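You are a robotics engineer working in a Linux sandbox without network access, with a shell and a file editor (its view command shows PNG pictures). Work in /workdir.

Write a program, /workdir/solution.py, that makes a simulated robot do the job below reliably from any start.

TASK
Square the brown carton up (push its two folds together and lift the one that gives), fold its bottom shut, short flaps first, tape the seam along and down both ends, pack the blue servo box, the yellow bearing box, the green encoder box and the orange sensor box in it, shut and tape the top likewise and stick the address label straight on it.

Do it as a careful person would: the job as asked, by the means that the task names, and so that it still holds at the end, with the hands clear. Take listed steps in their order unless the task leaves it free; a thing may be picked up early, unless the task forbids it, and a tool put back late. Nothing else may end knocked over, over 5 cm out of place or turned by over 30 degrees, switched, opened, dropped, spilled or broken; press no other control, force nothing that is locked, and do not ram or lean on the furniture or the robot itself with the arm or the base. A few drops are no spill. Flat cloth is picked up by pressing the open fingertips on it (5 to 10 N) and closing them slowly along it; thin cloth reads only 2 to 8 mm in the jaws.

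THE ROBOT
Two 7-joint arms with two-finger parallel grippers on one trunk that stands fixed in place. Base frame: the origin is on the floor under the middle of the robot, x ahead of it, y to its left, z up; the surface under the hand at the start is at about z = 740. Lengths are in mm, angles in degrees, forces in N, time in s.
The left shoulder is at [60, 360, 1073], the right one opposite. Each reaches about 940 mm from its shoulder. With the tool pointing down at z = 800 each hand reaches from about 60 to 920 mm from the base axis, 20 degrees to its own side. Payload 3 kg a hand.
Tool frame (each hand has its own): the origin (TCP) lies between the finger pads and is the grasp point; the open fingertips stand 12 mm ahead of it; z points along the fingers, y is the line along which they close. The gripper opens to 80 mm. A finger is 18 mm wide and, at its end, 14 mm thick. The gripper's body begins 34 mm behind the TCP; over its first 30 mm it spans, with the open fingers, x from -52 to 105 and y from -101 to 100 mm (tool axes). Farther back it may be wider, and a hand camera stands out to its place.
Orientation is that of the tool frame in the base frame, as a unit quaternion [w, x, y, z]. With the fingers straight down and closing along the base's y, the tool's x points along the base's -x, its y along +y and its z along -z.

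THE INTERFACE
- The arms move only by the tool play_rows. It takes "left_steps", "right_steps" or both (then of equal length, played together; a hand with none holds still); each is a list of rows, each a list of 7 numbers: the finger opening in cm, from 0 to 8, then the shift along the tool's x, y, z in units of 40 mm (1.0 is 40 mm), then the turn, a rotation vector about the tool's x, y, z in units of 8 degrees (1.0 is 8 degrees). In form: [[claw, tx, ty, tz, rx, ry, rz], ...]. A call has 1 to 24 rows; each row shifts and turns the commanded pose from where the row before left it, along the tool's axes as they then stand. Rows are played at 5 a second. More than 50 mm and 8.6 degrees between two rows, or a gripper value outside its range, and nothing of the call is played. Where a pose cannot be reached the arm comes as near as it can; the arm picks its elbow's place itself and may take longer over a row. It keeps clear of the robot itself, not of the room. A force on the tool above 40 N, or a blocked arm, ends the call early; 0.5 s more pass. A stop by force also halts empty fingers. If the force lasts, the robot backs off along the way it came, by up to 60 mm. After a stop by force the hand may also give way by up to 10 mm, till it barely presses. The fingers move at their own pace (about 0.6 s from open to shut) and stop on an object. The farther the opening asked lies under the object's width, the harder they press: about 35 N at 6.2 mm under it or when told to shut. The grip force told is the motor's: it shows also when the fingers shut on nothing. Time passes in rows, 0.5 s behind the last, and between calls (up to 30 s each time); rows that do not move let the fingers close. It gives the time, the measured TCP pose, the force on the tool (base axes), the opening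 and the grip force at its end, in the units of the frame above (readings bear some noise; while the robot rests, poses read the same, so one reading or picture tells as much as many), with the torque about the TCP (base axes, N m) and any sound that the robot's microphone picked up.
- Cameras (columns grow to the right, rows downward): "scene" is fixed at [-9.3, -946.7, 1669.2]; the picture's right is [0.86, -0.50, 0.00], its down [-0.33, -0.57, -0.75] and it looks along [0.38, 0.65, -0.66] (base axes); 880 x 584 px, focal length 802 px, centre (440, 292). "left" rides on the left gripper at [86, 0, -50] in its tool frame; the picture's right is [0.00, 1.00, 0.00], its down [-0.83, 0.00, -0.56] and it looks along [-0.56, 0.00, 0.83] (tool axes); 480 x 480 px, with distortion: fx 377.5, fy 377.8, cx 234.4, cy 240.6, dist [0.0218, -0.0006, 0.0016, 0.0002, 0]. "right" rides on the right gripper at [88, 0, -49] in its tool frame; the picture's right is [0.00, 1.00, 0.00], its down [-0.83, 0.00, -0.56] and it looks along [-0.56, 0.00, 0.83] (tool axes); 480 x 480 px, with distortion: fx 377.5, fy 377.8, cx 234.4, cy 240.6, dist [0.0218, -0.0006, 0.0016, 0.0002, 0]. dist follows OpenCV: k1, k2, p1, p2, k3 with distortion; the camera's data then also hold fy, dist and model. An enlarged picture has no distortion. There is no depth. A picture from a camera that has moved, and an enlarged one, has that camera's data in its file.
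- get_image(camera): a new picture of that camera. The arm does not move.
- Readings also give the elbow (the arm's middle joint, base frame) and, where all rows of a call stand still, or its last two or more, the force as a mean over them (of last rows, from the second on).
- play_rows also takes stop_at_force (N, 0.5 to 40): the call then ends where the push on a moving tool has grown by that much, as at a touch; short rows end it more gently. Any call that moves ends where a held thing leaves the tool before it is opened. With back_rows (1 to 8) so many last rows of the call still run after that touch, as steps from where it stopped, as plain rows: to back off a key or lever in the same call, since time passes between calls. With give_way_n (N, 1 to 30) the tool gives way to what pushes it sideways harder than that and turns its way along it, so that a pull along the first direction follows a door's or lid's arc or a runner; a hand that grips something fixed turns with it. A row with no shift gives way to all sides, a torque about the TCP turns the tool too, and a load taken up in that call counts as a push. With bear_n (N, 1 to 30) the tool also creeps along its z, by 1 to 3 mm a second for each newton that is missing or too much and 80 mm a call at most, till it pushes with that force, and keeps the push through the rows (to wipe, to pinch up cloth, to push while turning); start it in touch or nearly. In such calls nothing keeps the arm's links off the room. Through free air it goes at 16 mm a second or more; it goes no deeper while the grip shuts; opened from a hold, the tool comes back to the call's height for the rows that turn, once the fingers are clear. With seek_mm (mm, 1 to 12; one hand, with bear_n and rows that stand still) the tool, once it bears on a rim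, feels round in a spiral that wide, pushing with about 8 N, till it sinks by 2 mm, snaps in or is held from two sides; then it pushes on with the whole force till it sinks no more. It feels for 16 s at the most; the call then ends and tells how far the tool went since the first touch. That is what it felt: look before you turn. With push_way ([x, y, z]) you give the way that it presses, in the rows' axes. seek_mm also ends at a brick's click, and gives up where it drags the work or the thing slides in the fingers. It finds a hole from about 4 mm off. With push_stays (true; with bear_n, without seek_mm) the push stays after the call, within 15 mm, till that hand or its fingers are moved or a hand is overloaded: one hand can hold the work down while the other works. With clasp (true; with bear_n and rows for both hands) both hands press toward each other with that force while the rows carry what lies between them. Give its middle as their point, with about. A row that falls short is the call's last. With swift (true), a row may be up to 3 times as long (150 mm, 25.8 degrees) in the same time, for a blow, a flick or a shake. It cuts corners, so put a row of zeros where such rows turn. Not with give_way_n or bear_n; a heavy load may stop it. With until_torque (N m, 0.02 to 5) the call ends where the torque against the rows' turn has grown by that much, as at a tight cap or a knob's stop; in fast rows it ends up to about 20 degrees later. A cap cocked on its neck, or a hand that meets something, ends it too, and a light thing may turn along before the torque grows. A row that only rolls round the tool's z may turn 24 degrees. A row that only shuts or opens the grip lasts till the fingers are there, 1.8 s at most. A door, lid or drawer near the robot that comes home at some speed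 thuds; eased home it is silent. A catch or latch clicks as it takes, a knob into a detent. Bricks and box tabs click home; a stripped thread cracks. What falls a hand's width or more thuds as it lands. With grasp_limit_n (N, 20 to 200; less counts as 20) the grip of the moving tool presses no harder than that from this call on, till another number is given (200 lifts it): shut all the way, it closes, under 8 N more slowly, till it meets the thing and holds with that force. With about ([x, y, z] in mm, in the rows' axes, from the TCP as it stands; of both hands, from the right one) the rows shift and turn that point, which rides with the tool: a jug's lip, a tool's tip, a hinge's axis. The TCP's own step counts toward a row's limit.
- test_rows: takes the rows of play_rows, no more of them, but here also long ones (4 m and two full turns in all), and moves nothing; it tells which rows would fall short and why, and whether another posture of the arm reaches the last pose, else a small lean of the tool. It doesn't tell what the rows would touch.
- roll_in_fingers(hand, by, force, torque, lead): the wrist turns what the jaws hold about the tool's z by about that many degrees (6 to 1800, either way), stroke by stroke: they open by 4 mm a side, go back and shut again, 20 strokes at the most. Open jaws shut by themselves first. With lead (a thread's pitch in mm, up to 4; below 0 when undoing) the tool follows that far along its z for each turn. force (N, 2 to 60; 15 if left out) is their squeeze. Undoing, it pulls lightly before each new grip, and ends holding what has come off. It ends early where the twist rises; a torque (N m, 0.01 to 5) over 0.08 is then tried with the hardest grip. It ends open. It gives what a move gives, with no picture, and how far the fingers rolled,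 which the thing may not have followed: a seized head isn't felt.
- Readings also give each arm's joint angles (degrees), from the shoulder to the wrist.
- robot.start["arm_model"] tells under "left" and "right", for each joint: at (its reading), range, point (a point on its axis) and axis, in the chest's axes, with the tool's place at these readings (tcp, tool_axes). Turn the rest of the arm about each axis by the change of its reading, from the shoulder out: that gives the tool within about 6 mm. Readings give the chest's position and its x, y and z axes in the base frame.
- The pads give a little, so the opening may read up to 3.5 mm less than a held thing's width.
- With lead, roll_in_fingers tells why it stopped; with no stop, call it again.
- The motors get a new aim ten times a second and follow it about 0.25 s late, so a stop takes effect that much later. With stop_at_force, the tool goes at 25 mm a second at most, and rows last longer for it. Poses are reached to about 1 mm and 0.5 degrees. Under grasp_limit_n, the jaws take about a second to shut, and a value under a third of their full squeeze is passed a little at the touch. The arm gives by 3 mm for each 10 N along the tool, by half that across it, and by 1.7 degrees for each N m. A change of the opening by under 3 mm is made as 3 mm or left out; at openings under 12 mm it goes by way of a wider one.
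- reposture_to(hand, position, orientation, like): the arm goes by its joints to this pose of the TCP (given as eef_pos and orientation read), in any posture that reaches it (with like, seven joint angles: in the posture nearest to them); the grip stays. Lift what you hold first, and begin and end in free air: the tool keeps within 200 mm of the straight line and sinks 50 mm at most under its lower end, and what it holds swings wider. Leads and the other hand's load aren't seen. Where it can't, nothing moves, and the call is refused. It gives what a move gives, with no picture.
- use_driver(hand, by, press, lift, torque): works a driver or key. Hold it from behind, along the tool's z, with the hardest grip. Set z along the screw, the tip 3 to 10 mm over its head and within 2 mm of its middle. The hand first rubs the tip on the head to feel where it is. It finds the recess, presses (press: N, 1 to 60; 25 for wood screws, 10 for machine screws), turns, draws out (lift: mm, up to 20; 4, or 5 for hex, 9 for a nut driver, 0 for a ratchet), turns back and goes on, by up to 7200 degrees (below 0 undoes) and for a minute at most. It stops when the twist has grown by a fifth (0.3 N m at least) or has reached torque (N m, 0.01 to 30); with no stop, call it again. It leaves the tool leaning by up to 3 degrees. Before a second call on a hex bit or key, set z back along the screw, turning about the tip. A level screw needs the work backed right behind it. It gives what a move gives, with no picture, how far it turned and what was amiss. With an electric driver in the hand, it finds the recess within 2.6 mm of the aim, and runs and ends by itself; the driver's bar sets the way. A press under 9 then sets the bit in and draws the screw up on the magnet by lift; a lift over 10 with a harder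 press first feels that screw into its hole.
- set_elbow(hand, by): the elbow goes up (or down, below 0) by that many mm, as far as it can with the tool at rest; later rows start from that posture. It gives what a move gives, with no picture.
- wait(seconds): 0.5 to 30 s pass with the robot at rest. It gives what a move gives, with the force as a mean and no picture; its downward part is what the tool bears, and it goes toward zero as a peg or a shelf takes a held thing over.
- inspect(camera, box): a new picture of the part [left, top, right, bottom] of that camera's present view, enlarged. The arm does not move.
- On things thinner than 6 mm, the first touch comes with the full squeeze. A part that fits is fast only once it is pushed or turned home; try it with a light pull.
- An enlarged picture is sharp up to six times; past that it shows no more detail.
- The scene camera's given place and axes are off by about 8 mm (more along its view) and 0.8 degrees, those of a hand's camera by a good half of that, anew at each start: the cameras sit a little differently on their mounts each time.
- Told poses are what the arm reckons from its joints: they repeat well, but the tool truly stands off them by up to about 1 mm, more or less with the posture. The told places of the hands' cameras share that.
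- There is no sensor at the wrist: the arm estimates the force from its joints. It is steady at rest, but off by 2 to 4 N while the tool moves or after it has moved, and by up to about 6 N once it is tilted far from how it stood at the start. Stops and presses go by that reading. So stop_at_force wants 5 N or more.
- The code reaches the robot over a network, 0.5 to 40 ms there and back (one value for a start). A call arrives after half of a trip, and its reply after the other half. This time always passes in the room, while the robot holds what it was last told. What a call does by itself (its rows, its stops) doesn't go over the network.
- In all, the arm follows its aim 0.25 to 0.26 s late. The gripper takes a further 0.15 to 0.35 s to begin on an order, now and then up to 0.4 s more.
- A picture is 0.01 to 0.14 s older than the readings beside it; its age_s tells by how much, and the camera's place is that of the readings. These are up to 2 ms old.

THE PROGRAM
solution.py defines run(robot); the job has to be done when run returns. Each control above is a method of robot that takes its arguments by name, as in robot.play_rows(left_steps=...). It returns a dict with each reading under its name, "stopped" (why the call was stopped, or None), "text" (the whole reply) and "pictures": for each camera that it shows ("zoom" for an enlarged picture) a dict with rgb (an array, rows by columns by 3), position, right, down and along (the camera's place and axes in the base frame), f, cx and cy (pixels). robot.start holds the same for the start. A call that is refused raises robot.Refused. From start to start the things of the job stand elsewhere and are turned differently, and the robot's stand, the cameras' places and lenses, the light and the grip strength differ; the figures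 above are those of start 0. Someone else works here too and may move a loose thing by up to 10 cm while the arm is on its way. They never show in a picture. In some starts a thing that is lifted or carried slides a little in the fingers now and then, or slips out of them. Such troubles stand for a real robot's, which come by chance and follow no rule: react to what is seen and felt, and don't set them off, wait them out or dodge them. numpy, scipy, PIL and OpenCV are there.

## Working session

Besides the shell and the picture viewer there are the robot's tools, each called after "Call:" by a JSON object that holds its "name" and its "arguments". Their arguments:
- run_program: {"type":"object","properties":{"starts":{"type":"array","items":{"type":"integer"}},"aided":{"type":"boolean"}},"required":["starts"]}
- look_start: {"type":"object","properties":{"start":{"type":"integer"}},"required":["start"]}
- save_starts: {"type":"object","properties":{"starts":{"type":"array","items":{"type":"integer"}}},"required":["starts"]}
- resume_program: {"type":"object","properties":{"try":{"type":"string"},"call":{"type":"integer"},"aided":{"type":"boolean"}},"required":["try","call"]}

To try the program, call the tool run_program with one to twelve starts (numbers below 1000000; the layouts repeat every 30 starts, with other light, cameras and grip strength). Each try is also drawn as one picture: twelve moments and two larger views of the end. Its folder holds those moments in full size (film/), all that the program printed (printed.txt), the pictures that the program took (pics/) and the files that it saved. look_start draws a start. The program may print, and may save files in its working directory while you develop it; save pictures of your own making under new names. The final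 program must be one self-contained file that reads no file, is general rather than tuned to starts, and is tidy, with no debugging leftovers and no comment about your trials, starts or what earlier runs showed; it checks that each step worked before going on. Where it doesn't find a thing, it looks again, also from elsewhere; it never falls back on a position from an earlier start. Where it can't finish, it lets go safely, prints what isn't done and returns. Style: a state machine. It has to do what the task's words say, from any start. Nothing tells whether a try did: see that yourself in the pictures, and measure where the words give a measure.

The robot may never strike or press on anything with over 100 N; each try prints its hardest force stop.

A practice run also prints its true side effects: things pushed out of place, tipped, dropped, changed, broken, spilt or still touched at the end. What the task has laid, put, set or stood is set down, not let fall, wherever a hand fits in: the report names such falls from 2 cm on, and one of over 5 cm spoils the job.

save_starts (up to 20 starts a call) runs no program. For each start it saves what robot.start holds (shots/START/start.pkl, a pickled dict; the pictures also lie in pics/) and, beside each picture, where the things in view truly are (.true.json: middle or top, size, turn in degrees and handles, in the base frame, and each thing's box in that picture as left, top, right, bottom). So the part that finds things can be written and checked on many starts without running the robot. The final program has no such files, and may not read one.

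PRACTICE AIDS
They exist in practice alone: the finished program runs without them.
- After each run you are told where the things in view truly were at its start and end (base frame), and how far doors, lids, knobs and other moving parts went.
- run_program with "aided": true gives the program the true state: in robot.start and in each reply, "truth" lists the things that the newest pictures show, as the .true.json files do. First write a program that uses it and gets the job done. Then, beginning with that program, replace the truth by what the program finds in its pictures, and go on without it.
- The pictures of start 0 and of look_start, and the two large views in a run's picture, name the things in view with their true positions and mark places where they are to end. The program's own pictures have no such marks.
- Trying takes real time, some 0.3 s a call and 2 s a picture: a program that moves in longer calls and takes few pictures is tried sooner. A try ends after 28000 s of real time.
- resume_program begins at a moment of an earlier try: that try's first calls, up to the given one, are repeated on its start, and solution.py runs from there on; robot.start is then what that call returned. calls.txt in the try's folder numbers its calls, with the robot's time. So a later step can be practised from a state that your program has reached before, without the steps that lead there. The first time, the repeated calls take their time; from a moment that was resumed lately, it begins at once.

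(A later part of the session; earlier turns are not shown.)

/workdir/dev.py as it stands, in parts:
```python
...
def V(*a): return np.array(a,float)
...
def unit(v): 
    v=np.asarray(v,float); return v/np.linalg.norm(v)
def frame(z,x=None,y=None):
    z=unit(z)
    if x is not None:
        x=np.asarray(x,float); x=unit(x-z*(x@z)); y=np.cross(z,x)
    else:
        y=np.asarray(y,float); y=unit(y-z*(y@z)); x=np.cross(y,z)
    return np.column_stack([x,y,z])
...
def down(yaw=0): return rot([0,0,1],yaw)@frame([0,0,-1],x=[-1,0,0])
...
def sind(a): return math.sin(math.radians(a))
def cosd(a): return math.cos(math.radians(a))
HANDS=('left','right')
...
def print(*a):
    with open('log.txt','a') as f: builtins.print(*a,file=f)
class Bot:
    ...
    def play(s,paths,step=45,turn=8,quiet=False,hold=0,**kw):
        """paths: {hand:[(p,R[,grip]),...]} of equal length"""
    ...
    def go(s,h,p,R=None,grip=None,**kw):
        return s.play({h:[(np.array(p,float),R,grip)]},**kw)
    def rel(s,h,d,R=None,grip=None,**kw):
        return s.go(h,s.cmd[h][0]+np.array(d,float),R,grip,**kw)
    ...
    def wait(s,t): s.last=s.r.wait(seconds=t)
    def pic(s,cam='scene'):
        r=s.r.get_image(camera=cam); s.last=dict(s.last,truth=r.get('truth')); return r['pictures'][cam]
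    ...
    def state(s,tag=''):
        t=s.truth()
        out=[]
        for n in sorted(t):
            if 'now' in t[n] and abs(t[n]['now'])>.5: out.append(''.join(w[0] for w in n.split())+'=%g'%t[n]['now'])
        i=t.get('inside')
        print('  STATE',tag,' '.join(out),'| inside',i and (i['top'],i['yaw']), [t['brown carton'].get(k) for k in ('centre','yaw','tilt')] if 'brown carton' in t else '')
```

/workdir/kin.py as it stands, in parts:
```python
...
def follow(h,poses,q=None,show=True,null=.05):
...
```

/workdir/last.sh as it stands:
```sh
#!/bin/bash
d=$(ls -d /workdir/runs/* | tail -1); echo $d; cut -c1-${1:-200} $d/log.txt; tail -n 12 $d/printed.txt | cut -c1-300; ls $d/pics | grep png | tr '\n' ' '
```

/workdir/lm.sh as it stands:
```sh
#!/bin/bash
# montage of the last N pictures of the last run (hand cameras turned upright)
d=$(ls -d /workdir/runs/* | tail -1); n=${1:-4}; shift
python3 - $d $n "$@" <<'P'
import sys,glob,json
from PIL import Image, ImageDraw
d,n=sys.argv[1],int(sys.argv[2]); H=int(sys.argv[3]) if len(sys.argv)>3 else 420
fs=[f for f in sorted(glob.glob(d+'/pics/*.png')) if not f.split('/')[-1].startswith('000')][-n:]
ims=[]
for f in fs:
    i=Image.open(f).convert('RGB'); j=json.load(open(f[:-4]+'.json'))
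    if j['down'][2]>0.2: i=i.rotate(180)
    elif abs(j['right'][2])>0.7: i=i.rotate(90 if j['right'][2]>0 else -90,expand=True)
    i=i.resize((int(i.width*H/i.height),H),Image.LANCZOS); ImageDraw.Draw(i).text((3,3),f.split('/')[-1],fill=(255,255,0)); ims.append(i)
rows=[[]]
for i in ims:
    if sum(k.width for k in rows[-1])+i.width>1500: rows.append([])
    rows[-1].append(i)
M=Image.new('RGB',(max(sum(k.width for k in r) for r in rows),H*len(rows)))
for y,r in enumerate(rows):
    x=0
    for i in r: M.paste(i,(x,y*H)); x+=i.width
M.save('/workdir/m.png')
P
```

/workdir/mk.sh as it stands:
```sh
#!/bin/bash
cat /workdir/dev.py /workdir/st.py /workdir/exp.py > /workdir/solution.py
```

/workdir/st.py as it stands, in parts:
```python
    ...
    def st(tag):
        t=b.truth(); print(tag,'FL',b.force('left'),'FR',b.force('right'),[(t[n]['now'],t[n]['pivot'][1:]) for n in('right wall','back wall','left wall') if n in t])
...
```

Call:
{"name": "resume_program", "arguments": {"try": "runs/019_start0", "call": 21, "aided": true}}

```text
start 0: the program ran to its end; ended at 70 s after 21 calls; force stops 0; side effects: none; picture: runs/023_start0/film.png
truly, at the start (base frame, mm): blue servo box middle [451.0, 172.0, 769.0], turned -107.0 degrees; brown carton inside top [358.0, -162.0, 823.0], turned -86.0 degrees; yellow bearing box middle [423.0, 81.0, 763.0], turned -107.0 degrees; green encoder box middle [368.0, 197.0, 766.0], turned -107.0 degrees; orange sensor box middle [341.0, 106.0, 767.0], turned -107.0 degrees; address label middle [556.0, 138.0, 815.0], turned -76.0 degrees; label feeder middle [600.0, 149.0, 777.0], turned -76.0 degrees; picking board middle [391.0, 143.0, 744.0], turned -107.0 degrees; brown carton back top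 flap middle [506.0, -312.0, 751.0], turned to 0.0 degrees (shut 90.0, open 0.0); brown carton right top flap middle [504.0, -342.0, 745.0], turned to -0.0 degrees (shut 90.0, open 0.0); brown carton back wall middle [415.0, -318.0, 751.0], turned to 178.0 degrees (shut 90.0, open 0.0); brown carton right wall middle [417.0, -349.0, 745.0], turned to 2.0 degrees (shut 90.0, open 0.0); carton leaflet middle [782.0, -169.0, 873.0], turned -86.0 degrees; red tape gun middle [435.0, -515.0, 769.0], turned -2.0 degrees; brown carton front top flap middle [494.0, -152.0, 742.0], turned to 0.0 degrees (shut 90.0, open 0.0); brown carton left top flap middle [488.0, -122.0, 748.0], turned to 0.0 degrees (shut 90.0, open 0.0)
truly, at the end (base frame, mm): brown carton middle [358.0, -216.0, 871.0], turned -89.0 degrees; blue servo box middle [451.0, 172.0, 769.0], turned -107.0 degrees; brown carton inside top [440.0, -215.0, 916.0], turned -89.0 degrees; yellow bearing box middle [423.0, 81.0, 763.0], turned -107.0 degrees; orange sensor box middle [341.0, 106.0, 767.0], turned -107.0 degrees; address label middle [556.0, 138.0, 815.0], turned -76.0 degrees; brown carton right bottom flap middle [441.0, -328.0, 959.0], turned to 0.0 degrees (shut 90.0, open 0.0); brown carton left bottom flap middle [439.0, -104.0, 959.0], turned to -0.0 degrees (shut 90.0, open 0.0); brown carton right wall middle [441.0, -328.0, 871.0], turned to 89.3 degrees (shut 90.0, open 0.0); brown carton left wall middle [439.0, -104.0, 871.0], turned to 89.3 degrees (shut 90.0, open 0.0); brown carton back bottom flap middle [522.0, -216.0, 963.0], turned to 0.0 degrees (shut 90.0, open 0.0); brown carton right top flap middle [441.0, -328.0, 784.0], turned to 0.0 degrees (shut 90.0, open 0.0); brown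 carton left top flap middle [439.0, -104.0, 784.0], turned to -0.0 degrees (shut 90.0, open 0.0); brown carton back wall middle [522.0, -216.0, 871.0], turned to 90.7 degrees (shut 90.0, open 0.0); brown carton front bottom flap middle [358.0, -216.0, 963.0], turned to 0.1 degrees (shut 90.0, open 0.0); red tape gun middle [427.0, -532.0, 769.0], turned -8.0 degrees
truly, parts that move: brown carton back top flap turns from 90 (shut) to 0 (open) degrees: 0 at the start, -0.4 to 0 on the way, -0.4 at the end; brown carton right top flap turns from 90 (shut) to 0 (open) degrees: -0 at the start, -0 to -0 on the way, 0 at the end; brown carton back wall turns from 90 (shut) to 0 (open) degrees: 178 at the start, 88.2 to 178 on the way, 90.7 at the end; brown carton right wall turns from 90 (shut) to 0 (open) degrees: 2 at the start, 2 to 91.8 on the way, 89.3 at the end; brown carton front top flap turns from 90 (shut) to 0 (open) degrees: 0 at the start, 0 to 0 on the way, 0 at the end; brown carton left top flap turns from 90 (shut) to 0 (open) degrees: 0 at the start, 0 to 0 on the way, -0 at the end; brown carton right bottom flap turns from 90 (shut) to 0 (open) degrees: 0 at the start, 0 to 0 on the way, 0 at the end; brown carton back bottom flap turns from 90 (shut) to 0 (open) degrees: 0 at the start, 0 to 0 on the way, 0 at the end
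```

```bash
cd /workdir; ./last.sh 220 | grep -v "{"; tail -3 $(ls -d runs/* | tail -1)/calls.txt
```

```text
/workdir/runs/023_start0
[ 429.6 -249.1  823. ] [ 0. -1.  0.] [ 1.  0. -0.]
50.5 l [ 427.1 -127.6  856.3] err [-1.2  3.9  0.8] 0.5 F [0.3 9.3 4.3] op 60.0 q [-24  72  64 123 104  32 -25]
50.5 r [ 436.8 -370.4  856.3] err [ 0.5 -5.2 -0.2] 0.6 F [  0.3 -14.6   0.3] op 60.0 q [-13  36 -18 130  63 106  -6]
  STATE closed bw=89.9 lw=90.2 rw=90.2 | inside None [[430.0, -250.0, 742.0], -88.0, 0]
51.6 l [ 427.1 -127.6  886.3] err [-0.7  4.  -1.1] 0.2 F [ 2.  10.3 -0.9] op 60.0 q [-26  69  67 125 106  31 -24]
51.6 r [ 436.8 -370.4  886.3] err [ 0.5 -5.3 -0.7] 0.6 F [ -1.8 -13.6   0.6] op 60.0 q [-13  31 -19 132  62 107  -4]
  STATE turning bw=90.2 lw=89.8 rw=89.8 | inside None [[430.0, -250.0, 771.0], -88.0, 0]
53.4 l [ 432.7 -124.6  942.7] err [-0.8  3.8 -1. ] 0.3 F [ 0.5 11.   0. ] op 60.0 q [-30  65  74 127 108  27 -13]
53.4 r [ 441.6 -367.4  942.7] err [ 0.3 -5.  -0.7] 0.4 F [ -0.3 -13.1   0.4] op 60.0 q [-12  22 -20 135  62 109  10]
  STATE turning bw=90.5 lw=89.5 rw=89.5 | inside ([387.0, -248.0, 915.0], -88.0) [[421.0, -247.0, 828.0], -88.0, 8]
54.7 l [ 438.2 -121.6  941.6] err [-1.4  3.9 -0.7] 0.3 F [-0.9  8.9  1.8] op 60.0 q [-31  67  75 127 106  26  -4]
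54.7 r [ 446.2 -364.5  941.6] err [ 0.1 -5.  -0.8] 0.5 F [ -0.3 -13.2  -0.3] op 60.0 q [-11  22 -20 134  63 109  18]
  STATE turning bw=90.3 lw=89.7 rw=89.7 | inside ([389.0, -245.0, 921.0], -88.0) [[410.0, -245.0, 830.0], -88.0, 15]
55.8 l [ 443.5 -118.7  939.9] err [-1.2  3.6 -0.6] 0.1 F [-0.6  7.8 -0.7] op 60.0 q [-31  68  75 126 104  25   5]
55.8 r [ 450.7 -361.6  939.9] err [ 0.3 -5.3 -0.3] 0.5 F [ -1.5 -12.6   1.2] op 60.0 q [-10  22 -20 134  64 108  26]
  STATE turning bw=90.4 lw=89.6 rw=89.6 | inside ([392.0, -242.0, 926.0], -88.0) [[402.0, -243.0, 834.0], -88.0, 22]
57.0 l [ 448.5 -115.8  937.7] err [-1.   3.4 -0.2] 0.3 F [ 0.9 10.1 -0.3] op 60.0 q [-32  69  76 126 101  23  14]
57.0 r [ 455.  -358.7  937.7] err [ 0.2 -5.7 -0.2] 0.5 F [ -0.6 -14.8   1.3] op 60.0 q [-10  23 -21 134  65 108  33]
  STATE turning bw=90.6 lw=89.4 rw=89.4 | inside ([395.0, -239.0, 932.0], -88.0) [[393.0, -240.0, 838.0], -88.0, 30]
58.2 l [ 453.2 -112.9  935. ] err [-0.9  3.5 -1.1] 0.2 F [ 1.5 10.2  0.1] op 60.0 q [-32  70  75 125  99  23  22]
58.2 r [ 458.9 -355.8  935. ] err [ 0.4 -5.6 -0.7] 0.5 F [ -1.1 -14.1   1.3] op 60.0 q [ -9  24 -21 133  66 108  40]
  STATE turning bw=90.8 lw=89.2 rw=89.2 | inside ([399.0, -236.0, 935.0], -88.0) [[385.0, -237.0, 843.0], -88.0, 37]
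59.4 l [ 457.6 -110.1  931.9] err [-1.1  3.9 -0.6] 0.2 F [1.  9.8 0.3] op 60.0 q [-32  71  75 125  97  23  31]
59.4 r [ 462.4 -353.   931.9] err [ 0.3 -5.2 -0.6] 0.5 F [ -1.8 -13.9   1.1] op 60.0 q [ -8  24 -20 133  66 108  48]
  STATE turning bw=90.9 lw=89.1 rw=89.1 | inside ([403.0, -232.0, 940.0], -89.0) [[377.0, -233.0, 851.0], -89.0, 45]
60.5 l [ 461.5 -107.3  928.4] err [-1.3  3.6 -0.6] 0.3 F [2.4 8.4 0.6] op 60.0 q [-33  71  75 125  95  23  40]
60.5 r [ 465.5 -350.2  928.4] err [ 0.1 -5.8 -0.2] 0.5 F [ -1.2 -13.    1.9] op 60.0 q [ -6  25 -23 133  67 108  55]
  STATE turning bw=90.8 lw=89.2 rw=89.2 | inside ([408.0, -229.0, 944.0], -89.0) [[371.0, -231.0, 859.0], -89.0, 52]
61.6 l [ 464.9 -104.5  924.6] err [-0.7  3.4 -0.3] 0.3 F [0.  9.5 1.5] op 60.0 q [-33  71  74 125  93  24  49]
61.6 r [ 468.2 -347.5  924.6] err [ 0.3 -5.8  0.1] 0.4 F [ -1.1 -14.    1.3] op 60.1 q [ -6  26 -23 132  68 108  62]
  STATE turning bw=90.5 lw=89.5 rw=89.5 | inside ([414.0, -227.0, 947.0], -89.0) [[366.0, -229.0, 867.0], -89.0, 60]
62.8 l [ 467.8 -101.7  920.6] err [-0.6  3.3 -0.5] 0.4 F [0.2 9.  0.8] op 60.0 q [-33  71  74 124  92  24  57]
62.8 r [ 470.3 -344.7  920.6] err [-0.2 -5.9  0. ] 0.5 F [ -2.3 -12.9   2. ] op 60.1 q [ -5  26 -23 132  69 108  69]
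  STATE turning bw=90.7 lw=89.3 rw=89.3 | inside ([420.0, -224.0, 950.0], -89.0) [[362.0, -225.0, 877.0], -89.0, 67]
63.9 l [470.2 -99.  916.4] err [-0.5  2.9 -0.6] 0.3 F [ 1.9  9.  -0.3] op 60.0 q [-33  72  73 124  90  24  66]
63.9 r [ 471.9 -342.   916.4] err [ 0.2 -6.3 -0.6] 0.4 F [ -1.4 -12.5   1.8] op 60.1 q [ -5  27 -23 132  69 108  77]
  STATE turning bw=90.9 lw=89.1 rw=89.1 | inside ([427.0, -221.0, 951.0], -89.0) [[360.0, -223.0, 887.0], -89.0, 75]
65.1 l [472.1 -96.2 912. ] err [ 0.   3.  -0.4] 0.5 F [1.7 9.1 1.7] op 60.0 q [-33  72  72 124  88  25  75]
65.1 r [ 472.9 -339.2  912. ] err [ 0.5 -6.  -0.1] 0.6 F [ -2.2 -12.1   2. ] op 60.1 q [ -4  28 -23 132  70 108  84]
  STATE turning bw=90.8 lw=89.2 rw=89.2 | inside ([433.0, -218.0, 952.0], -89.0) [[358.0, -219.0, 897.0], -89.0, 82]
66.2 l [473.3 -93.5 899.7] err [-0.   3.5 -1.1] 0.5 F [1.1 8.8 0.4] op 60.0 q [-33  72  71 124  87  26  82]
66.2 r [ 473.3 -336.5  899.7] err [ 0.4 -5.8 -0.6] 0.6 F [ -2.  -14.    1.5] op 60.1 q [ -4  30 -22 132  71 107  90]
  STATE turning bw=90.7 lw=89.3 rw=89.3 | inside ([440.0, -215.0, 944.0], -89.0) [[358.0, -216.0, 899.0], -89.0, 90]
68.0 l [473.3 -93.5 869.7] err [-0.1  2.9  0.8] 0.3 F [1.5 9.4 7.1] op 59.5 q [-31  74  68 122  86  27  80]
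68.0 r [ 473.3 -336.5  869.7] err [ 1.2 -6.3  0.2] 0.4 F [ -0.1 -14.4   4. ] op 60.2 q [ -5  35 -21 129  71 107  87]
  STATE down bw=90.7 lw=89.3 rw=89.3 | inside ([440.0, -216.0, 916.0], -89.0) [[359.0, -217.0, 872.0], -89.0, 90]
69.5 l [473.3 -73.  869.7] err [-1.4 -1.5  0. ] 0.5 F [ 1.5 -1.9  0.1] op 60.0 q [-33  73  67 124  85  29  81]
69.5 r [ 473.3 -357.   869.7] err [0.3 0.  0.5] 0.4 F [-0.8 -1.4  0.9] op 60.0 q [ -6  36 -22 128  70 108  87]
  STATE let go bw=90.7 lw=89.3 rw=89.3 | inside ([440.0, -215.0, 916.0], -89.0) [[358.0, -216.0, 871.0], -89.0, 90]
030_scene.png 054_scene.png 
40 69.5 s play_rows
41 70.5 s play_rows
42 70.5 s get_image
```

```bash
cd /workdir
cat >> st.py <<'E'
def short_flaps(b,c,u,hz,ends):
    """c: carton centre xy, hz: short flaps' hinge height"""
    yaw=math.degrees(math.atan2(u[1],u[0]))+90; R=down(yaw)
    def both(r,z): return {h:[(V(c[0],c[1],hz+z+12)+s*u*(110-r+54),R,80)] for h,s in (('left',-1),('right',1))}
    def run(pts,**kw):
        b.play({h:[both(*p)[h][0] for p in pts] for h in HANDS},**kw)
    run([(-30,120)],quiet=True); run([(-15,50)],quiet=True)
    run([(10,48),(28,30),(34,4)],step=10,hold=1); b.state('flat')
    for e,t in ends:
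        run([(34,4),e],step=10,hold=1); b.state('pushed')
        if t: b.wait(t)
        run([(25,10),(10,30),(-10,50)],step=10,hold=3,quiet=True); b.state('released')
        run([(10,48),(28,30)],step=10,quiet=True)
    run([(10,50),(-20,100)],quiet=True)
E
cat > exp.py <<'E'
def run(robot):
    b=Bot(robot)
    b.play({h:[(b.cmd[h][0]+Z*130,None)] for h in HANDS},quiet=True)
    b.play({h:[(b.cmd[h][0]+Y*s*60+Z*30,None)] for h,s in (('left',1),('right',-1))},quiet=True)
    b.pic()
    short_flaps(b,V(440,-216),unit(V(.015,-1,0)),918,[((34,3),0),((32,-12),0),((30,-24),0),((30,-24),5)])
    b.pic(); b.state()
E
./mk.sh
```

```text
(no output)
```

Call:
{"name": "resume_program", "arguments": {"try": "runs/023_start0", "call": 40, "aided": true}}

```text
start 0: the program ran to its end; ended at 112 s after 21 calls; force stops 0; side effects: none; picture: runs/024_start0/film.png
truly, at the start (base frame, mm): blue servo box middle [451.0, 172.0, 769.0], turned -107.0 degrees; brown carton inside top [358.0, -162.0, 823.0], turned -86.0 degrees; yellow bearing box middle [423.0, 81.0, 763.0], turned -107.0 degrees; green encoder box middle [368.0, 197.0, 766.0], turned -107.0 degrees; orange sensor box middle [341.0, 106.0, 767.0], turned -107.0 degrees; address label middle [556.0, 138.0, 815.0], turned -76.0 degrees; label feeder middle [600.0, 149.0, 777.0], turned -76.0 degrees; picking board middle [391.0, 143.0, 744.0], turned -107.0 degrees; brown carton back top flap middle [506.0, -312.0, 751.0], turned to 0.0 degrees (shut 90.0, open 0.0); brown carton right top flap middle [504.0, -342.0, 745.0], turned to -0.0 degrees (shut 90.0, open 0.0); brown carton back wall middle [415.0, -318.0, 751.0], turned to 178.0 degrees (shut 90.0, open 0.0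); brown carton right wall middle [417.0, -349.0, 745.0], turned to 2.0 degrees (shut 90.0, open 0.0); carton leaflet middle [782.0, -169.0, 873.0], turned -86.0 degrees; red tape gun middle [435.0, -515.0, 769.0], turned -2.0 degrees; brown carton front top flap middle [494.0, -152.0, 742.0], turned to 0.0 degrees (shut 90.0, open 0.0); brown carton left top flap middle [488.0, -122.0, 748.0], turned to 0.0 degrees (shut 90.0, open 0.0)
truly, at the end (base frame, mm): brown carton middle [358.0, -218.0, 871.0], turned -89.0 degrees; blue servo box middle [451.0, 172.0, 769.0], turned -107.0 degrees; brown carton inside top [440.0, -216.0, 916.0], turned -89.0 degrees; yellow bearing box middle [423.0, 81.0, 763.0], turned -107.0 degrees; green encoder box middle [368.0, 197.0, 766.0], turned -107.0 degrees; orange sensor box middle [341.0, 106.0, 767.0], turned -107.0 degrees; address label middle [556.0, 138.0, 815.0], turned -76.0 degrees; brown carton right bottom flap middle [442.0, -288.0, 922.0], turned to 84.7 degrees (shut 90.0, open 0.0); brown carton left bottom flap middle [438.0, -146.0, 922.0], turned to 84.0 degrees (shut 90.0, open 0.0); brown carton right wall middle [443.0, -329.0, 871.0], turned to 89.4 degrees (shut 90.0, open 0.0); brown carton left wall middle [438.0, -105.0, 871.0], turned to 89.4 degrees (shut 90.0, open 0.0); brown carton back bottom flap middle [522.0, -216.0, 963.0], turned to 0.0 degrees (shut 90.0, open 0.0); brown carton front bottom flap middle [358.0, -218.0, 963.0], turned to 0.1 degrees (shut 90.0, open 0.0); brown carton back wall middle [522.0, -216.0, 871.0], turned to 90.6 degrees (shut 90.0, open 0.0); brown carton right top flap middle [443.0, -329.0, 784.0], turned to 0.0 degrees (shut 90.0, open 0.0); brown carton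 left top flap middle [438.0, -105.0, 784.0], turned to -0.0 degrees (shut 90.0, open 0.0)
truly, parts that move: brown carton back top flap turns from 90 (shut) to 0 (open) degrees: 0 at the start, -0.4 to 0 on the way, -0.4 at the end; brown carton right top flap turns from 90 (shut) to 0 (open) degrees: -0 at the start, -0 to -0 on the way, 0 at the end; brown carton back wall turns from 90 (shut) to 0 (open) degrees: 178 at the start, 88.2 to 178 on the way, 90.6 at the end; brown carton right wall turns from 90 (shut) to 0 (open) degrees: 2 at the start, 2 to 91.8 on the way, 89.4 at the end; brown carton front top flap turns from 90 (shut) to 0 (open) degrees: 0 at the start, 0 to 0 on the way, 0 at the end; brown carton left top flap turns from 90 (shut) to 0 (open) degrees: 0 at the start, 0 to 0 on the way, -0 at the end; brown carton right bottom flap turns from 90 (shut) to 0 (open) degrees: 0 at the start, 0 to 143.1 on the way, 84.7 at the end; brown carton back bottom flap turns from 90 (shut) to 0 (open) degrees: 0 at the start, 0 to 0 on the way, 0 at the end
```

```bash
cd /workdir; ./last.sh 220 | grep -v "{"; tail -3 $(ls -d runs/* | tail -1)/calls.txt; ./lm.sh 2 480
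```

```text
/workdir/runs/024_start0
80.0 l [438.1 -86.  934. ] err [-0.2 -2.1  4. ] 1.0 F [ 3.6 -4.   6.7] op 80.0 q [ -9  32  63 117 -36  52  74]
80.0 r [ 441.9 -346.   934. ] err [0.8 1.2 1.9] 0.6 F [0.7 5.  3.9] op 80.0 q [ 10 -15  -9 158  -3  37   4]
  STATE flat bw=90.7 lbf=79.3 lw=89.3 rbf=82.7 rw=89.3 | inside ([440.0, -215.0, 916.0], -89.0) [[358.0, -216.0, 871.0], -89.0, 90]
81.2 l [438.1 -86.  933. ] err [-0.1 -2.6  3.7] 1.1 F [ 2.  -3.7  7.3] op 80.0 q [ -9  32  63 117 -36  52  74]
81.2 r [ 441.9 -346.   933. ] err [0.8 1.2 2.7] 0.6 F [1.2 5.3 3.3] op 80.0 q [ 10 -15  -9 158  -3  37   4]
  STATE pushed bw=90.7 lbf=81.3 lw=89.3 rbf=83 rw=89.3 | inside ([440.0, -215.0, 916.0], -89.0) [[358.0, -216.0, 871.0], -89.0, 90]
  STATE released bw=90.7 lbf=41.6 lw=89.3 rbf=43.1 rw=89.3 | inside ([440.0, -215.0, 916.0], -89.0) [[358.0, -216.0, 871.0], -89.0, 90]
87.4 l [438. -84. 918.] err [ 0.4 -2.3  4.5] 0.9 F [ 3.  -4.3  7.5] op 80.0 q [ -8  33  61 118 -38  51  75]
87.4 r [ 442. -348.  918.] err [ 0.8 -0.2  2.4] 0.5 F [0.6 4.9 7.2] op 80.0 q [ 10 -13  -9 158  -3  34   3]
  STATE pushed bw=90.6 lbf=111.8 lw=89.3 rbf=119 rw=89.3 | inside ([440.0, -215.0, 916.0], -89.0) [[358.0, -216.0, 871.0], -89.0, 90]
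  STATE released bw=90.6 lbf=56.8 lw=89.4 rbf=60.6 rw=89.4 | inside ([440.0, -216.0, 916.0], -89.0) [[358.0, -217.0, 871.0], -89.0, 90]
94.0 l [438. -82. 906.] err [ 0.1 -1.2  2.5] 0.6 F [ 3.3 -3.2  5.9] op 80.0 q [ -7  34  60 118 -39  50  76]
94.0 r [ 442. -350.  906.] err [0.8 0.4 1.3] 0.4 F [0.5 3.3 4.2] op 80.0 q [ 10 -10  -9 159  -2  32   2]
  STATE pushed bw=90.6 lbf=142.4 lw=89.4 rbf=143.1 rw=89.4 | inside ([440.0, -216.0, 916.0], -89.0) [[358.0, -217.0, 871.0], -89.0, 90]
  STATE released bw=90.5 lbf=74.1 lw=89.5 rbf=74.3 rw=89.5 | inside ([439.0, -216.0, 916.0], -89.0) [[358.0, -218.0, 871.0], -89.0, 90]
100.8 l [438. -82. 906.] err [-0.7 -2.   2.6] 0.6 F [ 2.7 -3.6  4.8] op 80.0 q [ -7  34  60 118 -39  50  76]
100.8 r [ 442. -350.  906.] err [0.4 0.5 1.5] 0.4 F [0.  4.5 3. ] op 80.0 q [  9 -10  -8 159  -2  32   2]
  STATE pushed bw=90.7 lbf=141.2 lw=89.3 rbf=142.2 rw=89.3 | inside ([440.0, -216.0, 916.0], -89.0) [[358.0, -218.0, 871.0], -89.0, 90]
  STATE released bw=90.6 lbf=84 lw=89.4 rbf=84.7 rw=89.4 | inside ([440.0, -216.0, 916.0], -89.0) [[358.0, -218.0, 871.0], -89.0, 90]
  STATE  bw=90.6 lbf=84 lw=89.4 rbf=84.7 rw=89.4 | inside ([440.0, -216.0, 916.0], -89.0) [[358.0, -218.0, 871.0], -89.0, 90]
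057_scene.png 081_scene.png 
59 111.2 s play_rows
60 112.3 s play_rows
61 112.4 s get_image
```

View /workdir/m.png

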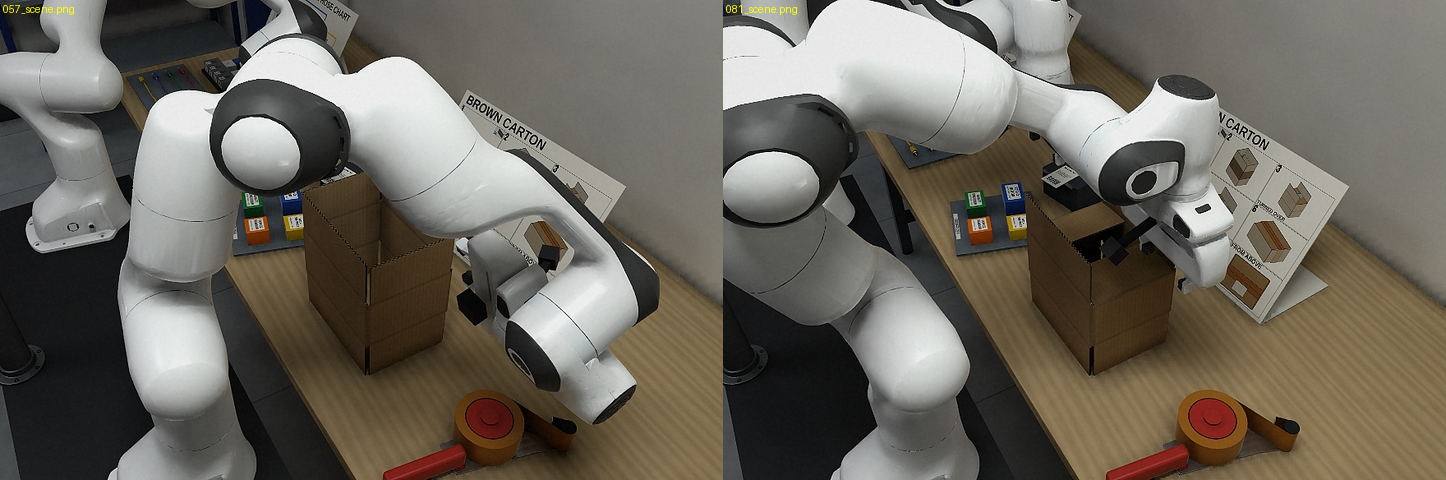

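```bash
cd /workdir
cat >> st.py <<'E'
ROLLER=V(227,-37,0)
def gun_tool(pitch,gx=40):
    """tool pose in the gun frame"""
    return V(gx,0,0),frame(V(sind(pitch),0,-cosd(pitch)),y=V(0,-1,0))
def gun_pose(roller,s,lean,grip):
    """tool pose for the roller's axis at roller, travel s, handle leaning ahead by lean"""
    gx=-Z*cosd(lean)-s*sind(lean); gy=-s*cosd(lean)+Z*sind(lean); G=np.column_stack([gx,gy,np.cross(gx,gy)])
    return roller+G@(grip[0]-ROLLER),G@grip[1]
E
cat > k1.py <<'E'
from kin import *
import builtins
exec(open('dev.py').read()); exec(open('st.py').read()); print=builtins.print
for pitch,gam,cx in((30,0,440),(30,0,500),(30,30,450),(0,45,450)):
    print('pitch',pitch,'gam',gam)
    g=gun_tool(pitch); s=V(-sind(gam),cosd(gam),0); c=V(cx,-215,926)
    ps=[(V(381,-529,900),down(90)),(V(381,-529,769),g[1]),(V(400,-529,1000),g[1])]
    ps+=[gun_pose(c-s*150+Z*50,s,0,g),gun_pose(c-s*127-Z*50,s,0,g),gun_pose(c+Z*12,s,20,g),gun_pose(c+s*114+Z*12,s,45,g),gun_pose(c+s*127-Z*50,s,70,g)]
    follow('right',ps)
E
python3 k1.py
```

```text
pitch 30 gam 0
r [ 381 -529  900] q [  -4  -14  -27  162  -12   30 -109] margin 11 err 0.0 elbow [  55 -397 1397] wrist [ 298 -500 1107]
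r [ 381 -529  769] q [ -51   31    7  166  -27  -33 -202] margin 0 err 45.4 elbow [ 214 -537 1300] wrist [ 205 -495  910]
r [ 400 -529 1000] q [ -64  -11   17  146 -130  -33  -88] margin 0 err 0.0 elbow [  89 -366 1398] wrist [ 300 -617 1181]
r [ 440 -402 1163] q [   0  -41  -14  147 -164  -15 -208] margin 0 err 1.4 elbow [ -87 -380 1364] wrist [ 300 -443 1334]
r [ 440 -379 1063] q [   9  -38  -19  159 -164    2 -208] margin 0 err 3.2 elbow [ -69 -408 1369] wrist [ 300 -420 1234]
r [ 440 -186 1126] q [ -39  -58   56  140 -146  -23 -191] margin 10 err 0.0 elbow [ -88 -154 1279] wrist [ 304 -140 1300]
r [ 440    5 1096] q [ -58  -78   81  100 -160  -33 -167] margin 0 err 81.1 elbow [ -32  -57 1152] wrist [ 297  149 1213]
r [440  75 975] q [ -69  -96   90   72 -164  -33 -165] margin 0 err 170.5 elbow [  22  -37 1040] wrist [ 268  268 1021]
pitch 30 gam 0
r [ 381 -529  900] q [  -4  -14  -27  162  -12   30 -109] margin 11 err 0.0 elbow [  55 -397 1397] wrist [ 298 -500 1107]
r [ 381 -529  769] q [ -51   31    7  166  -27  -33 -202] margin 0 err 45.4 elbow [ 214 -537 1300] wrist [ 205 -495  910]
r [ 400 -529 1000] q [ -64  -11   17  146 -130  -33  -88] margin 0 err 0.0 elbow [  89 -366 1398] wrist [ 300 -617 1181]
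r [ 500 -402 1163] q [   6  -30  -16  139 -164  -12 -207] margin 0 err 0.6 elbow [ -26 -392 1386] wrist [ 360 -442 1334]
r [ 500 -379 1063] q [  19  -27  -26  150 -164    6 -207] margin 0 err 2.5 elbow [  -1 -419 1388] wrist [ 360 -419 1234]
r [ 500 -186 1126] q [ -49  -51   62  133 -144  -19 -194] margin 13 err 0.0 elbow [ -29 -146 1303] wrist [ 363 -145 1300]
r [ 500    5 1096] q [ -68  -77   83   93 -158  -33 -169] margin 0 err 71.8 elbow [  22  -46 1154] wrist [ 359  146 1214]
r [500  75 975] q [ -79  -97   88   62 -163  -33 -165] margin 0 err 168.9 elbow [  80  -36 1039] wrist [ 329  268 1022]
pitch 30 gam 30
r [ 381 -529  900] q [  -4  -14  -27  162  -12   30 -109] margin 11 err 0.0 elbow [  55 -397 1397] wrist [ 298 -500 1107]
r [ 381 -529  769] q [ -51   31    7  166  -27  -33 -202] margin 0 err 45.4 elbow [ 214 -537 1300] wrist [ 205 -495  910]
r [ 400 -529 1000] q [ -64  -11   17  146 -130  -33  -88] margin 0 err 0.0 elbow [  89 -366 1398] wrist [ 300 -617 1181]
r [ 544 -377 1163] q [  51  -24  -69  129 -127  -29   85] margin 3 err 0.0 elbow [  58 -486 1374] wrist [ 429 -544 1260]
r [ 532 -357 1063] q [  67  -44  -86  144 -123   -7   62] margin 25 err 0.0 elbow [  51 -592 1303] wrist [ 398 -524 1131]
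r [ 435 -190 1126] q [  56  -52  -40  163 -110   23   64] margin 10 err 0.0 elbow [ -12 -565 1317] wrist [ 289 -333 1220]
r [ 340  -24 1096] q [ 72 -30  -7 159 -94  55  74] margin 15 err 0.0 elbow [  41 -448 1387] wrist [ 175 -122 1214]
r [305  36 975] q [ 76   3   5 149 -95  77  79] margin 25 err 0.0 elbow [  77 -264 1385] wrist [ 115  -11 1086]
pitch 0 gam 45
r [ 381 -529  900] q [  -4  -14  -27  162  -12   30 -109] margin 11 err 0.0 elbow [  55 -397 1397] wrist [ 298 -500 1107]
r [ 381 -529  769] q [ -30   16    1  160   -5    4 -204] margin 4 err 0.0 elbow [ 206 -442 1354] wrist [ 301 -493  976]
r [ 400 -529 1000] q [ -25  -24   -2  155   -1   49 -206] margin 3 err 0.0 elbow [  11 -340 1395] wrist [ 321 -491 1207]
r [ 582 -347 1163] q [  -4  -16  -10  145  109   64 -134] margin 29 err 0.0 elbow [  48 -374 1399] wrist [ 391 -449 1224]
r [ 566 -331 1063] q [  -3   -7  -11  151  115   71 -148] margin 23 err 0.0 elbow [  99 -378 1397] wrist [ 387 -444 1138]
r [ 429 -194 1126] q [  10  -45    7  171  137   48 -162] margin 2 err 0.0 elbow [-107 -379 1353] wrist [ 245 -303 1196]
r [ 294  -59 1096] q [   8  -98   92  173  164   31 -120] margin 0 err 9.6 elbow [-261 -320 1027] wrist [  88 -146 1074]
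r [245 -10 975] q [  25  -99  132  161  164   12 -102] margin 0 err 94.9 elbow [-241 -433  969] wrist [  17 -148  886]
```

```bash
cd /workdir; python3 - <<'E'
s=open('/workdir/st.py').read()
s=s.replace("return V(gx,0,0),frame(V(sind(pitch),0,-cosd(pitch)),y=V(0,-1,0))","return V(gx,0,0),frame(V(sind(pitch),0,-cosd(pitch)),y=V(0,1,0))")
s+='''
def long_flap(b,h,c,u,hz,side,last=95):
    """side=-1: near flap, +1: far flap"""
    w=np.cross(Z,u); R=down(math.degrees(math.atan2(w[1],w[0])))
    def at(rho,th,off=2):
        r=rho*sind(th)-off*cosd(th); z=rho*cosd(th)+off*sind(th)
        return V(c[0],c[1],hz+z+12)+side*w*(82-r+9),R,80
    p=at(72,0,20)
    b.go(h,p[0]+Z*60,R,80,quiet=True); b.go(h,*p,quiet=True)
    for ths in ((0,15,30),(45,60),(75,90),(last,)):
        b.play({h:[at(np.interp(t,[0,90],[72,48]),t) for t in ths]},step=10,hold=1); b.state(ths[-1])
    b.wait(3)
    b.play({h:[at(np.interp(t,[0,90],[72,48]),t) for t in (70,50,35)]},step=15,quiet=True)
    b.rel(h,Z*70,quiet=True); b.state('off')
'''
open('/workdir/st.py','w').write(s)
E
cat > exp.py <<'E'
def run(robot):
    b=Bot(robot)
    b.go('left',[440,120,1050],quiet=True); b.pic()
    c=V(440,-217); u=unit(V(.02,-1,0))
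    long_flap(b,'right',c,u,922,-1,100)
    long_flap(b,'right',c,u,922,1,100)
    b.rel('right',[0,-150,50],quiet=True)
    b.pic(); b.state()
E
./mk.sh
cat > k1.py <<'E'
from kin import *
import builtins
exec(open('dev.py').read()); exec(open('st.py').read()); print=builtins.print
for pitch,gam,cx,cy in((0,180,440,-215),(0,150,440,-215),(0,30,490,-170),(15,15,490,-170)):
    print('pitch',pitch,'gam',gam)
    g=gun_tool(pitch); s=V(-sind(gam),cosd(gam),0); c=V(cx,cy,926)
    ps=[(V(381,-529,769),g[1]),(V(500,-450,1100),g[1]),gun_pose(V(600,-300,950),-X,0,g)]
    ps+=[gun_pose(c-s*127-Z*50,s,0,g),gun_pose(c+Z*12,s,20,g),gun_pose(c+s*114+Z*12,s,45,g),gun_pose(c+s*127-Z*50,s,45,g)]
    follow('right',ps)
E
python3 k1.py
```

```text
pitch 0 gam 180
r [ 381 -529  769] q [-20  16  -4 160  15   4 -39] margin 14 err 0.0 elbow [ 215 -423 1353] wrist [ 312 -474  976]
r [ 500 -450 1100] q [  1 -19 -11 134  -4  64  -8] margin 40 err 0.0 elbow [  36 -376 1398] wrist [ 413 -437 1307]
r [ 637 -300 1137] q [ -4  17 -14 110  83 106  52] margin 64 err 0.0 elbow [ 228 -391 1351] wrist [ 568 -507 1191]
r [ 440  -51 1063] q [ 18  41   8  80  39 140  37] margin 39 err 0.0 elbow [ 312 -266 1259] wrist [ 647 -104 1133]
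r [ 440 -244 1126] q [  1  27  10  92  18 150   0] margin 29 err 0.0 elbow [ 276 -344 1318] wrist [ 647 -275 1209]
r [ 440 -435 1096] q [-19  29  16  94 -11 149 -47] margin 30 err 0.0 elbow [ 276 -413 1312] wrist [ 647 -432 1184]
r [ 440 -448 1034] q [-20  34  15  95 -12 142 -47] margin 36 err 0.0 elbow [ 294 -423 1292] wrist [ 647 -446 1122]
pitch 0 gam 150
r [ 381 -529  769] q [-20  16  -4 160  15   4 -39] margin 14 err 0.0 elbow [ 215 -423 1353] wrist [ 312 -474  976]
r [ 500 -450 1100] q [  1 -19 -11 134  -4  64  -8] margin 40 err 0.0 elbow [  36 -376 1398] wrist [ 413 -437 1307]
r [ 637 -300 1137] q [ -4  17 -14 110  83 106  52] margin 64 err 0.0 elbow [ 228 -391 1351] wrist [ 568 -507 1191]
r [ 522  -73 1063] q [ 11  38   1  86  58 128  45] margin 51 err 0.0 elbow [ 314 -308 1272] wrist [ 670 -230 1125]
r [ 425 -240 1126] q [  0  15  -3 111  42 137  12] margin 42 err 0.0 elbow [ 221 -364 1357] wrist [ 581 -384 1201]
r [ 330 -406 1096] q [-12   8  -8 123  14 138 -35] margin 40 err 0.0 elbow [ 181 -398 1374] wrist [ 502 -522 1183]
r [ 323 -417 1034] q [-13  14  -9 125  12 130 -40] margin 48 err 0.0 elbow [ 210 -407 1359] wrist [ 498 -528 1122]
pitch 0 gam 30
r [ 381 -529  769] q [-20  16  -4 160  15   4 -39] margin 14 err 0.0 elbow [ 215 -423 1353] wrist [ 312 -474  976]
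r [ 500 -450 1100] q [  1 -19 -11 134  -4  64  -8] margin 40 err 0.0 elbow [  36 -376 1398] wrist [ 413 -437 1307]
r [ 637 -300 1137] q [ -4  17 -14 110  83 106  52] margin 64 err 0.0 elbow [ 228 -391 1351] wrist [ 568 -507 1191]
r [ 572 -312 1063] q [  4 -12  -8 154 139  59  22] margin 20 err 0.0 elbow [  77 -371 1399] wrist [ 376 -387 1144]
r [ 475 -145 1126] q [-13 -41  43 160 164  42  14] margin 0 err 12.9 elbow [ -85 -270 1352] wrist [ 271 -206 1199]
r [ 380   21 1096] q [-22 -99  90 147 164  20  67] margin 0 err 1.0 elbow [-199 -167 1023] wrist [ 160  -12 1064]
r [ 373   32 1034] q [-19 -99 100 145 164  17  73] margin 0 err 27.1 elbow [-205 -180 1009] wrist [145  -2 998]
pitch 15 gam 15
r [ 381 -529  769] q [ -20   20    2  148  117    5 -135] margin 25 err 0.0 elbow [ 234 -420 1343] wrist [ 388 -467  985]
r [ 500 -450 1100] q [-31 -27  18 145  16  48 -24] margin 29 err 0.0 elbow [  10 -300 1390] wrist [ 369 -415 1279]
r [ 637 -300 1137] q [-34  13  22 109  67  90  58] margin 61 err 0.0 elbow [ 198 -416 1364] wrist [ 563 -488 1236]
r [ 532 -328 1063] q [-29 -27  33 157 150  36  36] margin 13 err 0.0 elbow [   9 -279 1385] wrist [ 344 -326 1185]
r [ 482 -142 1126] q [-34 -58  71 146 158  11  56] margin 6 err 0.0 elbow [-107 -153 1262] wrist [ 275  -91 1197]
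r [ 433   43 1096] q [-42 -66  98 121 138 -18  73] margin 14 err 0.0 elbow [-102 -103 1192] wrist [ 217  104 1093]
r [ 430   55 1034] q [-44 -73 104 120 140 -17  80] margin 15 err 0.0 elbow [-105  -87 1144] wrist [ 212  110 1022]
```

Call:
{"name": "resume_program", "arguments": {"try": "runs/024_start0", "call": 61, "aided": true}}

```text
start 0: the program ran to its end; ended at 146 s after 22 calls; force stops 2, the hardest at 46 N; side effects: none; picture: runs/025_start0/film.png
truly, at the start (base frame, mm): blue servo box middle [451.0, 172.0, 769.0], turned -107.0 degrees; brown carton inside top [358.0, -162.0, 823.0], turned -86.0 degrees; yellow bearing box middle [423.0, 81.0, 763.0], turned -107.0 degrees; green encoder box middle [368.0, 197.0, 766.0], turned -107.0 degrees; orange sensor box middle [341.0, 106.0, 767.0], turned -107.0 degrees; address label middle [556.0, 138.0, 815.0], turned -76.0 degrees; label feeder middle [600.0, 149.0, 777.0], turned -76.0 degrees; picking board middle [391.0, 143.0, 744.0], turned -107.0 degrees; brown carton back top flap middle [506.0, -312.0, 751.0], turned to 0.0 degrees (shut 90.0, open 0.0); brown carton right top flap middle [504.0, -342.0, 745.0], turned to -0.0 degrees (shut 90.0, open 0.0); brown carton back wall middle [415.0, -318.0, 751.0], turned to 178.0 degrees (shut 90.0, open 0.0); brown carton right wall middle [417.0, -349.0, 745.0], turned to 2.0 degrees (shut 90.0, open 0.0); carton leaflet middle [782.0, -169.0, 873.0], turned -86.0 degrees; red tape gun middle [435.0, -515.0, 769.0], turned -2.0 degrees; brown carton front top flap middle [494.0, -152.0, 742.0], turned to 0.0 degrees (shut 90.0, open 0.0); brown carton left top flap middle [488.0, -122.0, 748.0], turned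 to 0.0 degrees (shut 90.0, open 0.0)
truly, at the end (base frame, mm): brown carton middle [410.0, -215.0, 871.0], turned -89.0 degrees; blue servo box middle [451.0, 172.0, 769.0], turned -107.0 degrees; brown carton inside top [492.0, -213.0, 916.0], turned -89.0 degrees; yellow bearing box middle [423.0, 81.0, 763.0], turned -107.0 degrees; green encoder box middle [368.0, 197.0, 766.0], turned -107.0 degrees; orange sensor box middle [341.0, 106.0, 767.0], turned -107.0 degrees; address label middle [556.0, 138.0, 815.0], turned -76.0 degrees; brown carton right bottom flap middle [495.0, -287.0, 922.0], turned to 84.7 degrees (shut 90.0, open 0.0); brown carton back bottom flap middle [574.0, -217.0, 963.0], turned to 0.0 degrees (shut 90.0, open 0.0); brown carton front bottom flap middle [410.0, -215.0, 962.0], turned to -0.3 degrees (shut 90.0, open 0.0); brown carton right wall middle [494.0, -328.0, 871.0], turned to 88.2 degrees (shut 90.0, open 0.0); brown carton back wall middle [574.0, -217.0, 871.0], turned to 91.8 degrees (shut 90.0, open 0.0); brown carton left bottom flap middle [490.0, -144.0, 922.0], turned to 84.0 degrees (shut 90.0, open 0.0); brown carton left wall middle [490.0, -104.0, 871.0], turned to 88.2 degrees (shut 90.0, open 0.0); picking board middle [391.0, 143.0, 744.0], turned -107.0 degrees; brown carton right top flap middle [494.0, -328.0, 784.0], turned to -0.6 degrees (shut 90.0, open 0.0)
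truly, parts that move: brown carton back top flap turns from 90 (shut) to 0 (open) degrees: 0 at the start, -0.4 to 1.6 on the way, 1.4 at the end; brown carton right top flap turns from 90 (shut) to 0 (open) degrees: -0 at the start, -0.6 to -0 on the way, -0.6 at the end; brown carton back wall turns from 90 (shut) to 0 (open) degrees: 178 at the start, 90.5 to 178 on the way, 91.8 at the end; brown carton right wall turns from 90 (shut) to 0 (open) degrees: 2 at the start, 2 to 89.5 on the way, 88.2 at the end; brown carton front top flap turns from 90 (shut) to 0 (open) degrees: 0 at the start, -9.6 to 1 on the way, -6.6 at the end; brown carton left top flap turns from 90 (shut) to 0 (open) degrees: 0 at the start, 0 to 0.7 on the way, 0.7 at the end; brown carton left wall turns from 90 (shut) to 0 (open) degrees: 89.3 at the start, 88.2 to 89.5 on the way, 88.2 at the end; brown carton right bottom flap turns from 90 (shut) to 0 (open) degrees: 0 at the start, 0 to 143.1 on the way, 84.7 at the end
```

```bash
cd /workdir; ./last.sh 220 | grep -v "{"; tail -3 $(ls -d runs/* | tail -1)/calls.txt; ./lm.sh 1 480
```

```text
/workdir/runs/025_start0
118.2 r [ 379.3 -218.2  990.4] err [ 0.3  0.3 -0.4] 0.3 F [-0.7 -0.1 -0.5] op 80.0 q [ 16 -29   8 160   5  49  19]
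  STATE 30 bw=90.8 fbf=1.5 lbf=83.9 lw=89.2 rbf=84.6 rw=89.2 | inside None [[389.0, -217.0, 871.0], -89.0, 90]
119.7 r [ 396.5 -217.9  963.7] err [1.2 0.3 4.8] 0.5 F [-1.1 -2.1 13. ] op 80.0 q [ 16 -23   8 159   4  43  19]
  STATE 60 bw=91.4 fbf=2.1 ftf=-2.2 lbf=83.7 lw=88.6 rbf=84.5 rw=88.6 | inside None [[407.0, -215.0, 871.0], -89.0, 90]
  stopped: stopped in row 4 (right hand): the force on the tool passed its limit at 40 N (the readings are from after the stop); the commanded pose is now the me
120.9 r [ 397.  -217.9  936. ] err [ 8.3  0.7 31.4] 2.1 F [1.2 1.5 8.2] op 80.0 q [ 15 -22   8 159   4  41  19]
  STATE 90 bw=91.6 ftf=-9.6 lbf=83.7 lw=88.4 rbf=84.5 rw=88.4 | inside None [[417.0, -215.0, 871.0], -89.0, 90]
  stopped: stopped in row 4 (right hand): the force on the tool passed its limit at 46 N (the readings are from after the stop); the commanded pose is now the me
122.1 r [ 396.6 -217.9  927.6] err [ 9.2  1.2 39.7] 3.2 F [0.4 0.3 9.3] op 80.0 q [ 15 -23   9 160   3  40  20]
  STATE 100 bw=91.8 ftf=-9 lbf=83.7 ltf=0.7 lw=88.2 rbf=84.5 rtf=-0.6 rw=88.2 | inside None [[418.0, -214.0, 871.0], -89.0, 90]
  STATE off bw=91.8 fbf=-1 ftf=-6.1 lbf=83.7 ltf=0.7 lw=88.2 rbf=84.4 rtf=-0.6 rw=88.2 | inside None [[409.0, -215.0, 871.0], -89.0, 90]
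134.1 r [ 500.7 -215.8  990.4] err [-1.1 -0.1 -5.5] 0.6 F [ 1.2  0.9 -1.3] op 80.0 q [ 12  -7   6 141   1  47  16]
  STATE 30 btf=0.9 bw=91.8 fbf=-1 ftf=-6.1 lbf=83.7 ltf=0.7 lw=88.2 rbf=84.4 rw=88.2 | inside None [[409.0, -215.0, 871.0], -89.0, 90]
135.6 r [ 483.5 -216.1  963.7] err [-1.8 -0.6 -6.5] 0.6 F [-0.1 -0.4 -0.8] op 80.0 q [ 13  -7   6 145   1  42  17]
  STATE 60 btf=0.9 bw=91.8 fbf=-1 ftf=-6.1 lbf=83.7 ltf=0.7 lw=88.2 rbf=84.4 rw=88.2 | inside None [[409.0, -215.0, 871.0], -89.0, 90]
137.1 r [ 483.  -216.1  936. ] err [-1.9  0.  -4.8] 0.7 F [0.5 1.1 1.5] op 80.0 q [ 12  -4   6 146   1  38  17]
  STATE 90 btf=1 bw=91.8 fbf=-1 ftf=-6.1 lbf=91 ltf=0.7 lw=88.2 rbf=90.9 rw=88.2 | inside None [[410.0, -215.0, 871.0], -89.0, 90]
138.1 r [ 483.4 -216.1  927.6] err [-1.4 -0.2  0.1] 1.7 F [ 0.1  1.7 12. ] op 80.0 q [ 12  -3   6 146   1  39  17]
  STATE 100 btf=1.6 bw=91.8 ftf=-6.8 lbf=94.4 ltf=0.7 lw=88.2 rbf=94.5 rw=88.2 | inside None [[411.0, -215.0, 871.0], -89.0, 90]
  STATE off btf=1.4 bw=91.8 ftf=-6.6 lbf=84 lw=88.2 rbf=84.7 rtf=-0.6 rw=88.2 | inside None [[410.0, -215.0, 871.0], -89.0, 90]
  STATE  bw=91.8 lbf=84 lw=88.2 rbf=84.7 rtf=-0.6 rw=88.2 | inside ([492.0, -213.0, 916.0], -89.0) [[410.0, -215.0, 871.0], -89.0, 90]
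082_scene.png 084_scene.png 108_scene.png 
81 144.3 s play_rows
82 145.6 s play_rows
83 145.6 s get_image
```

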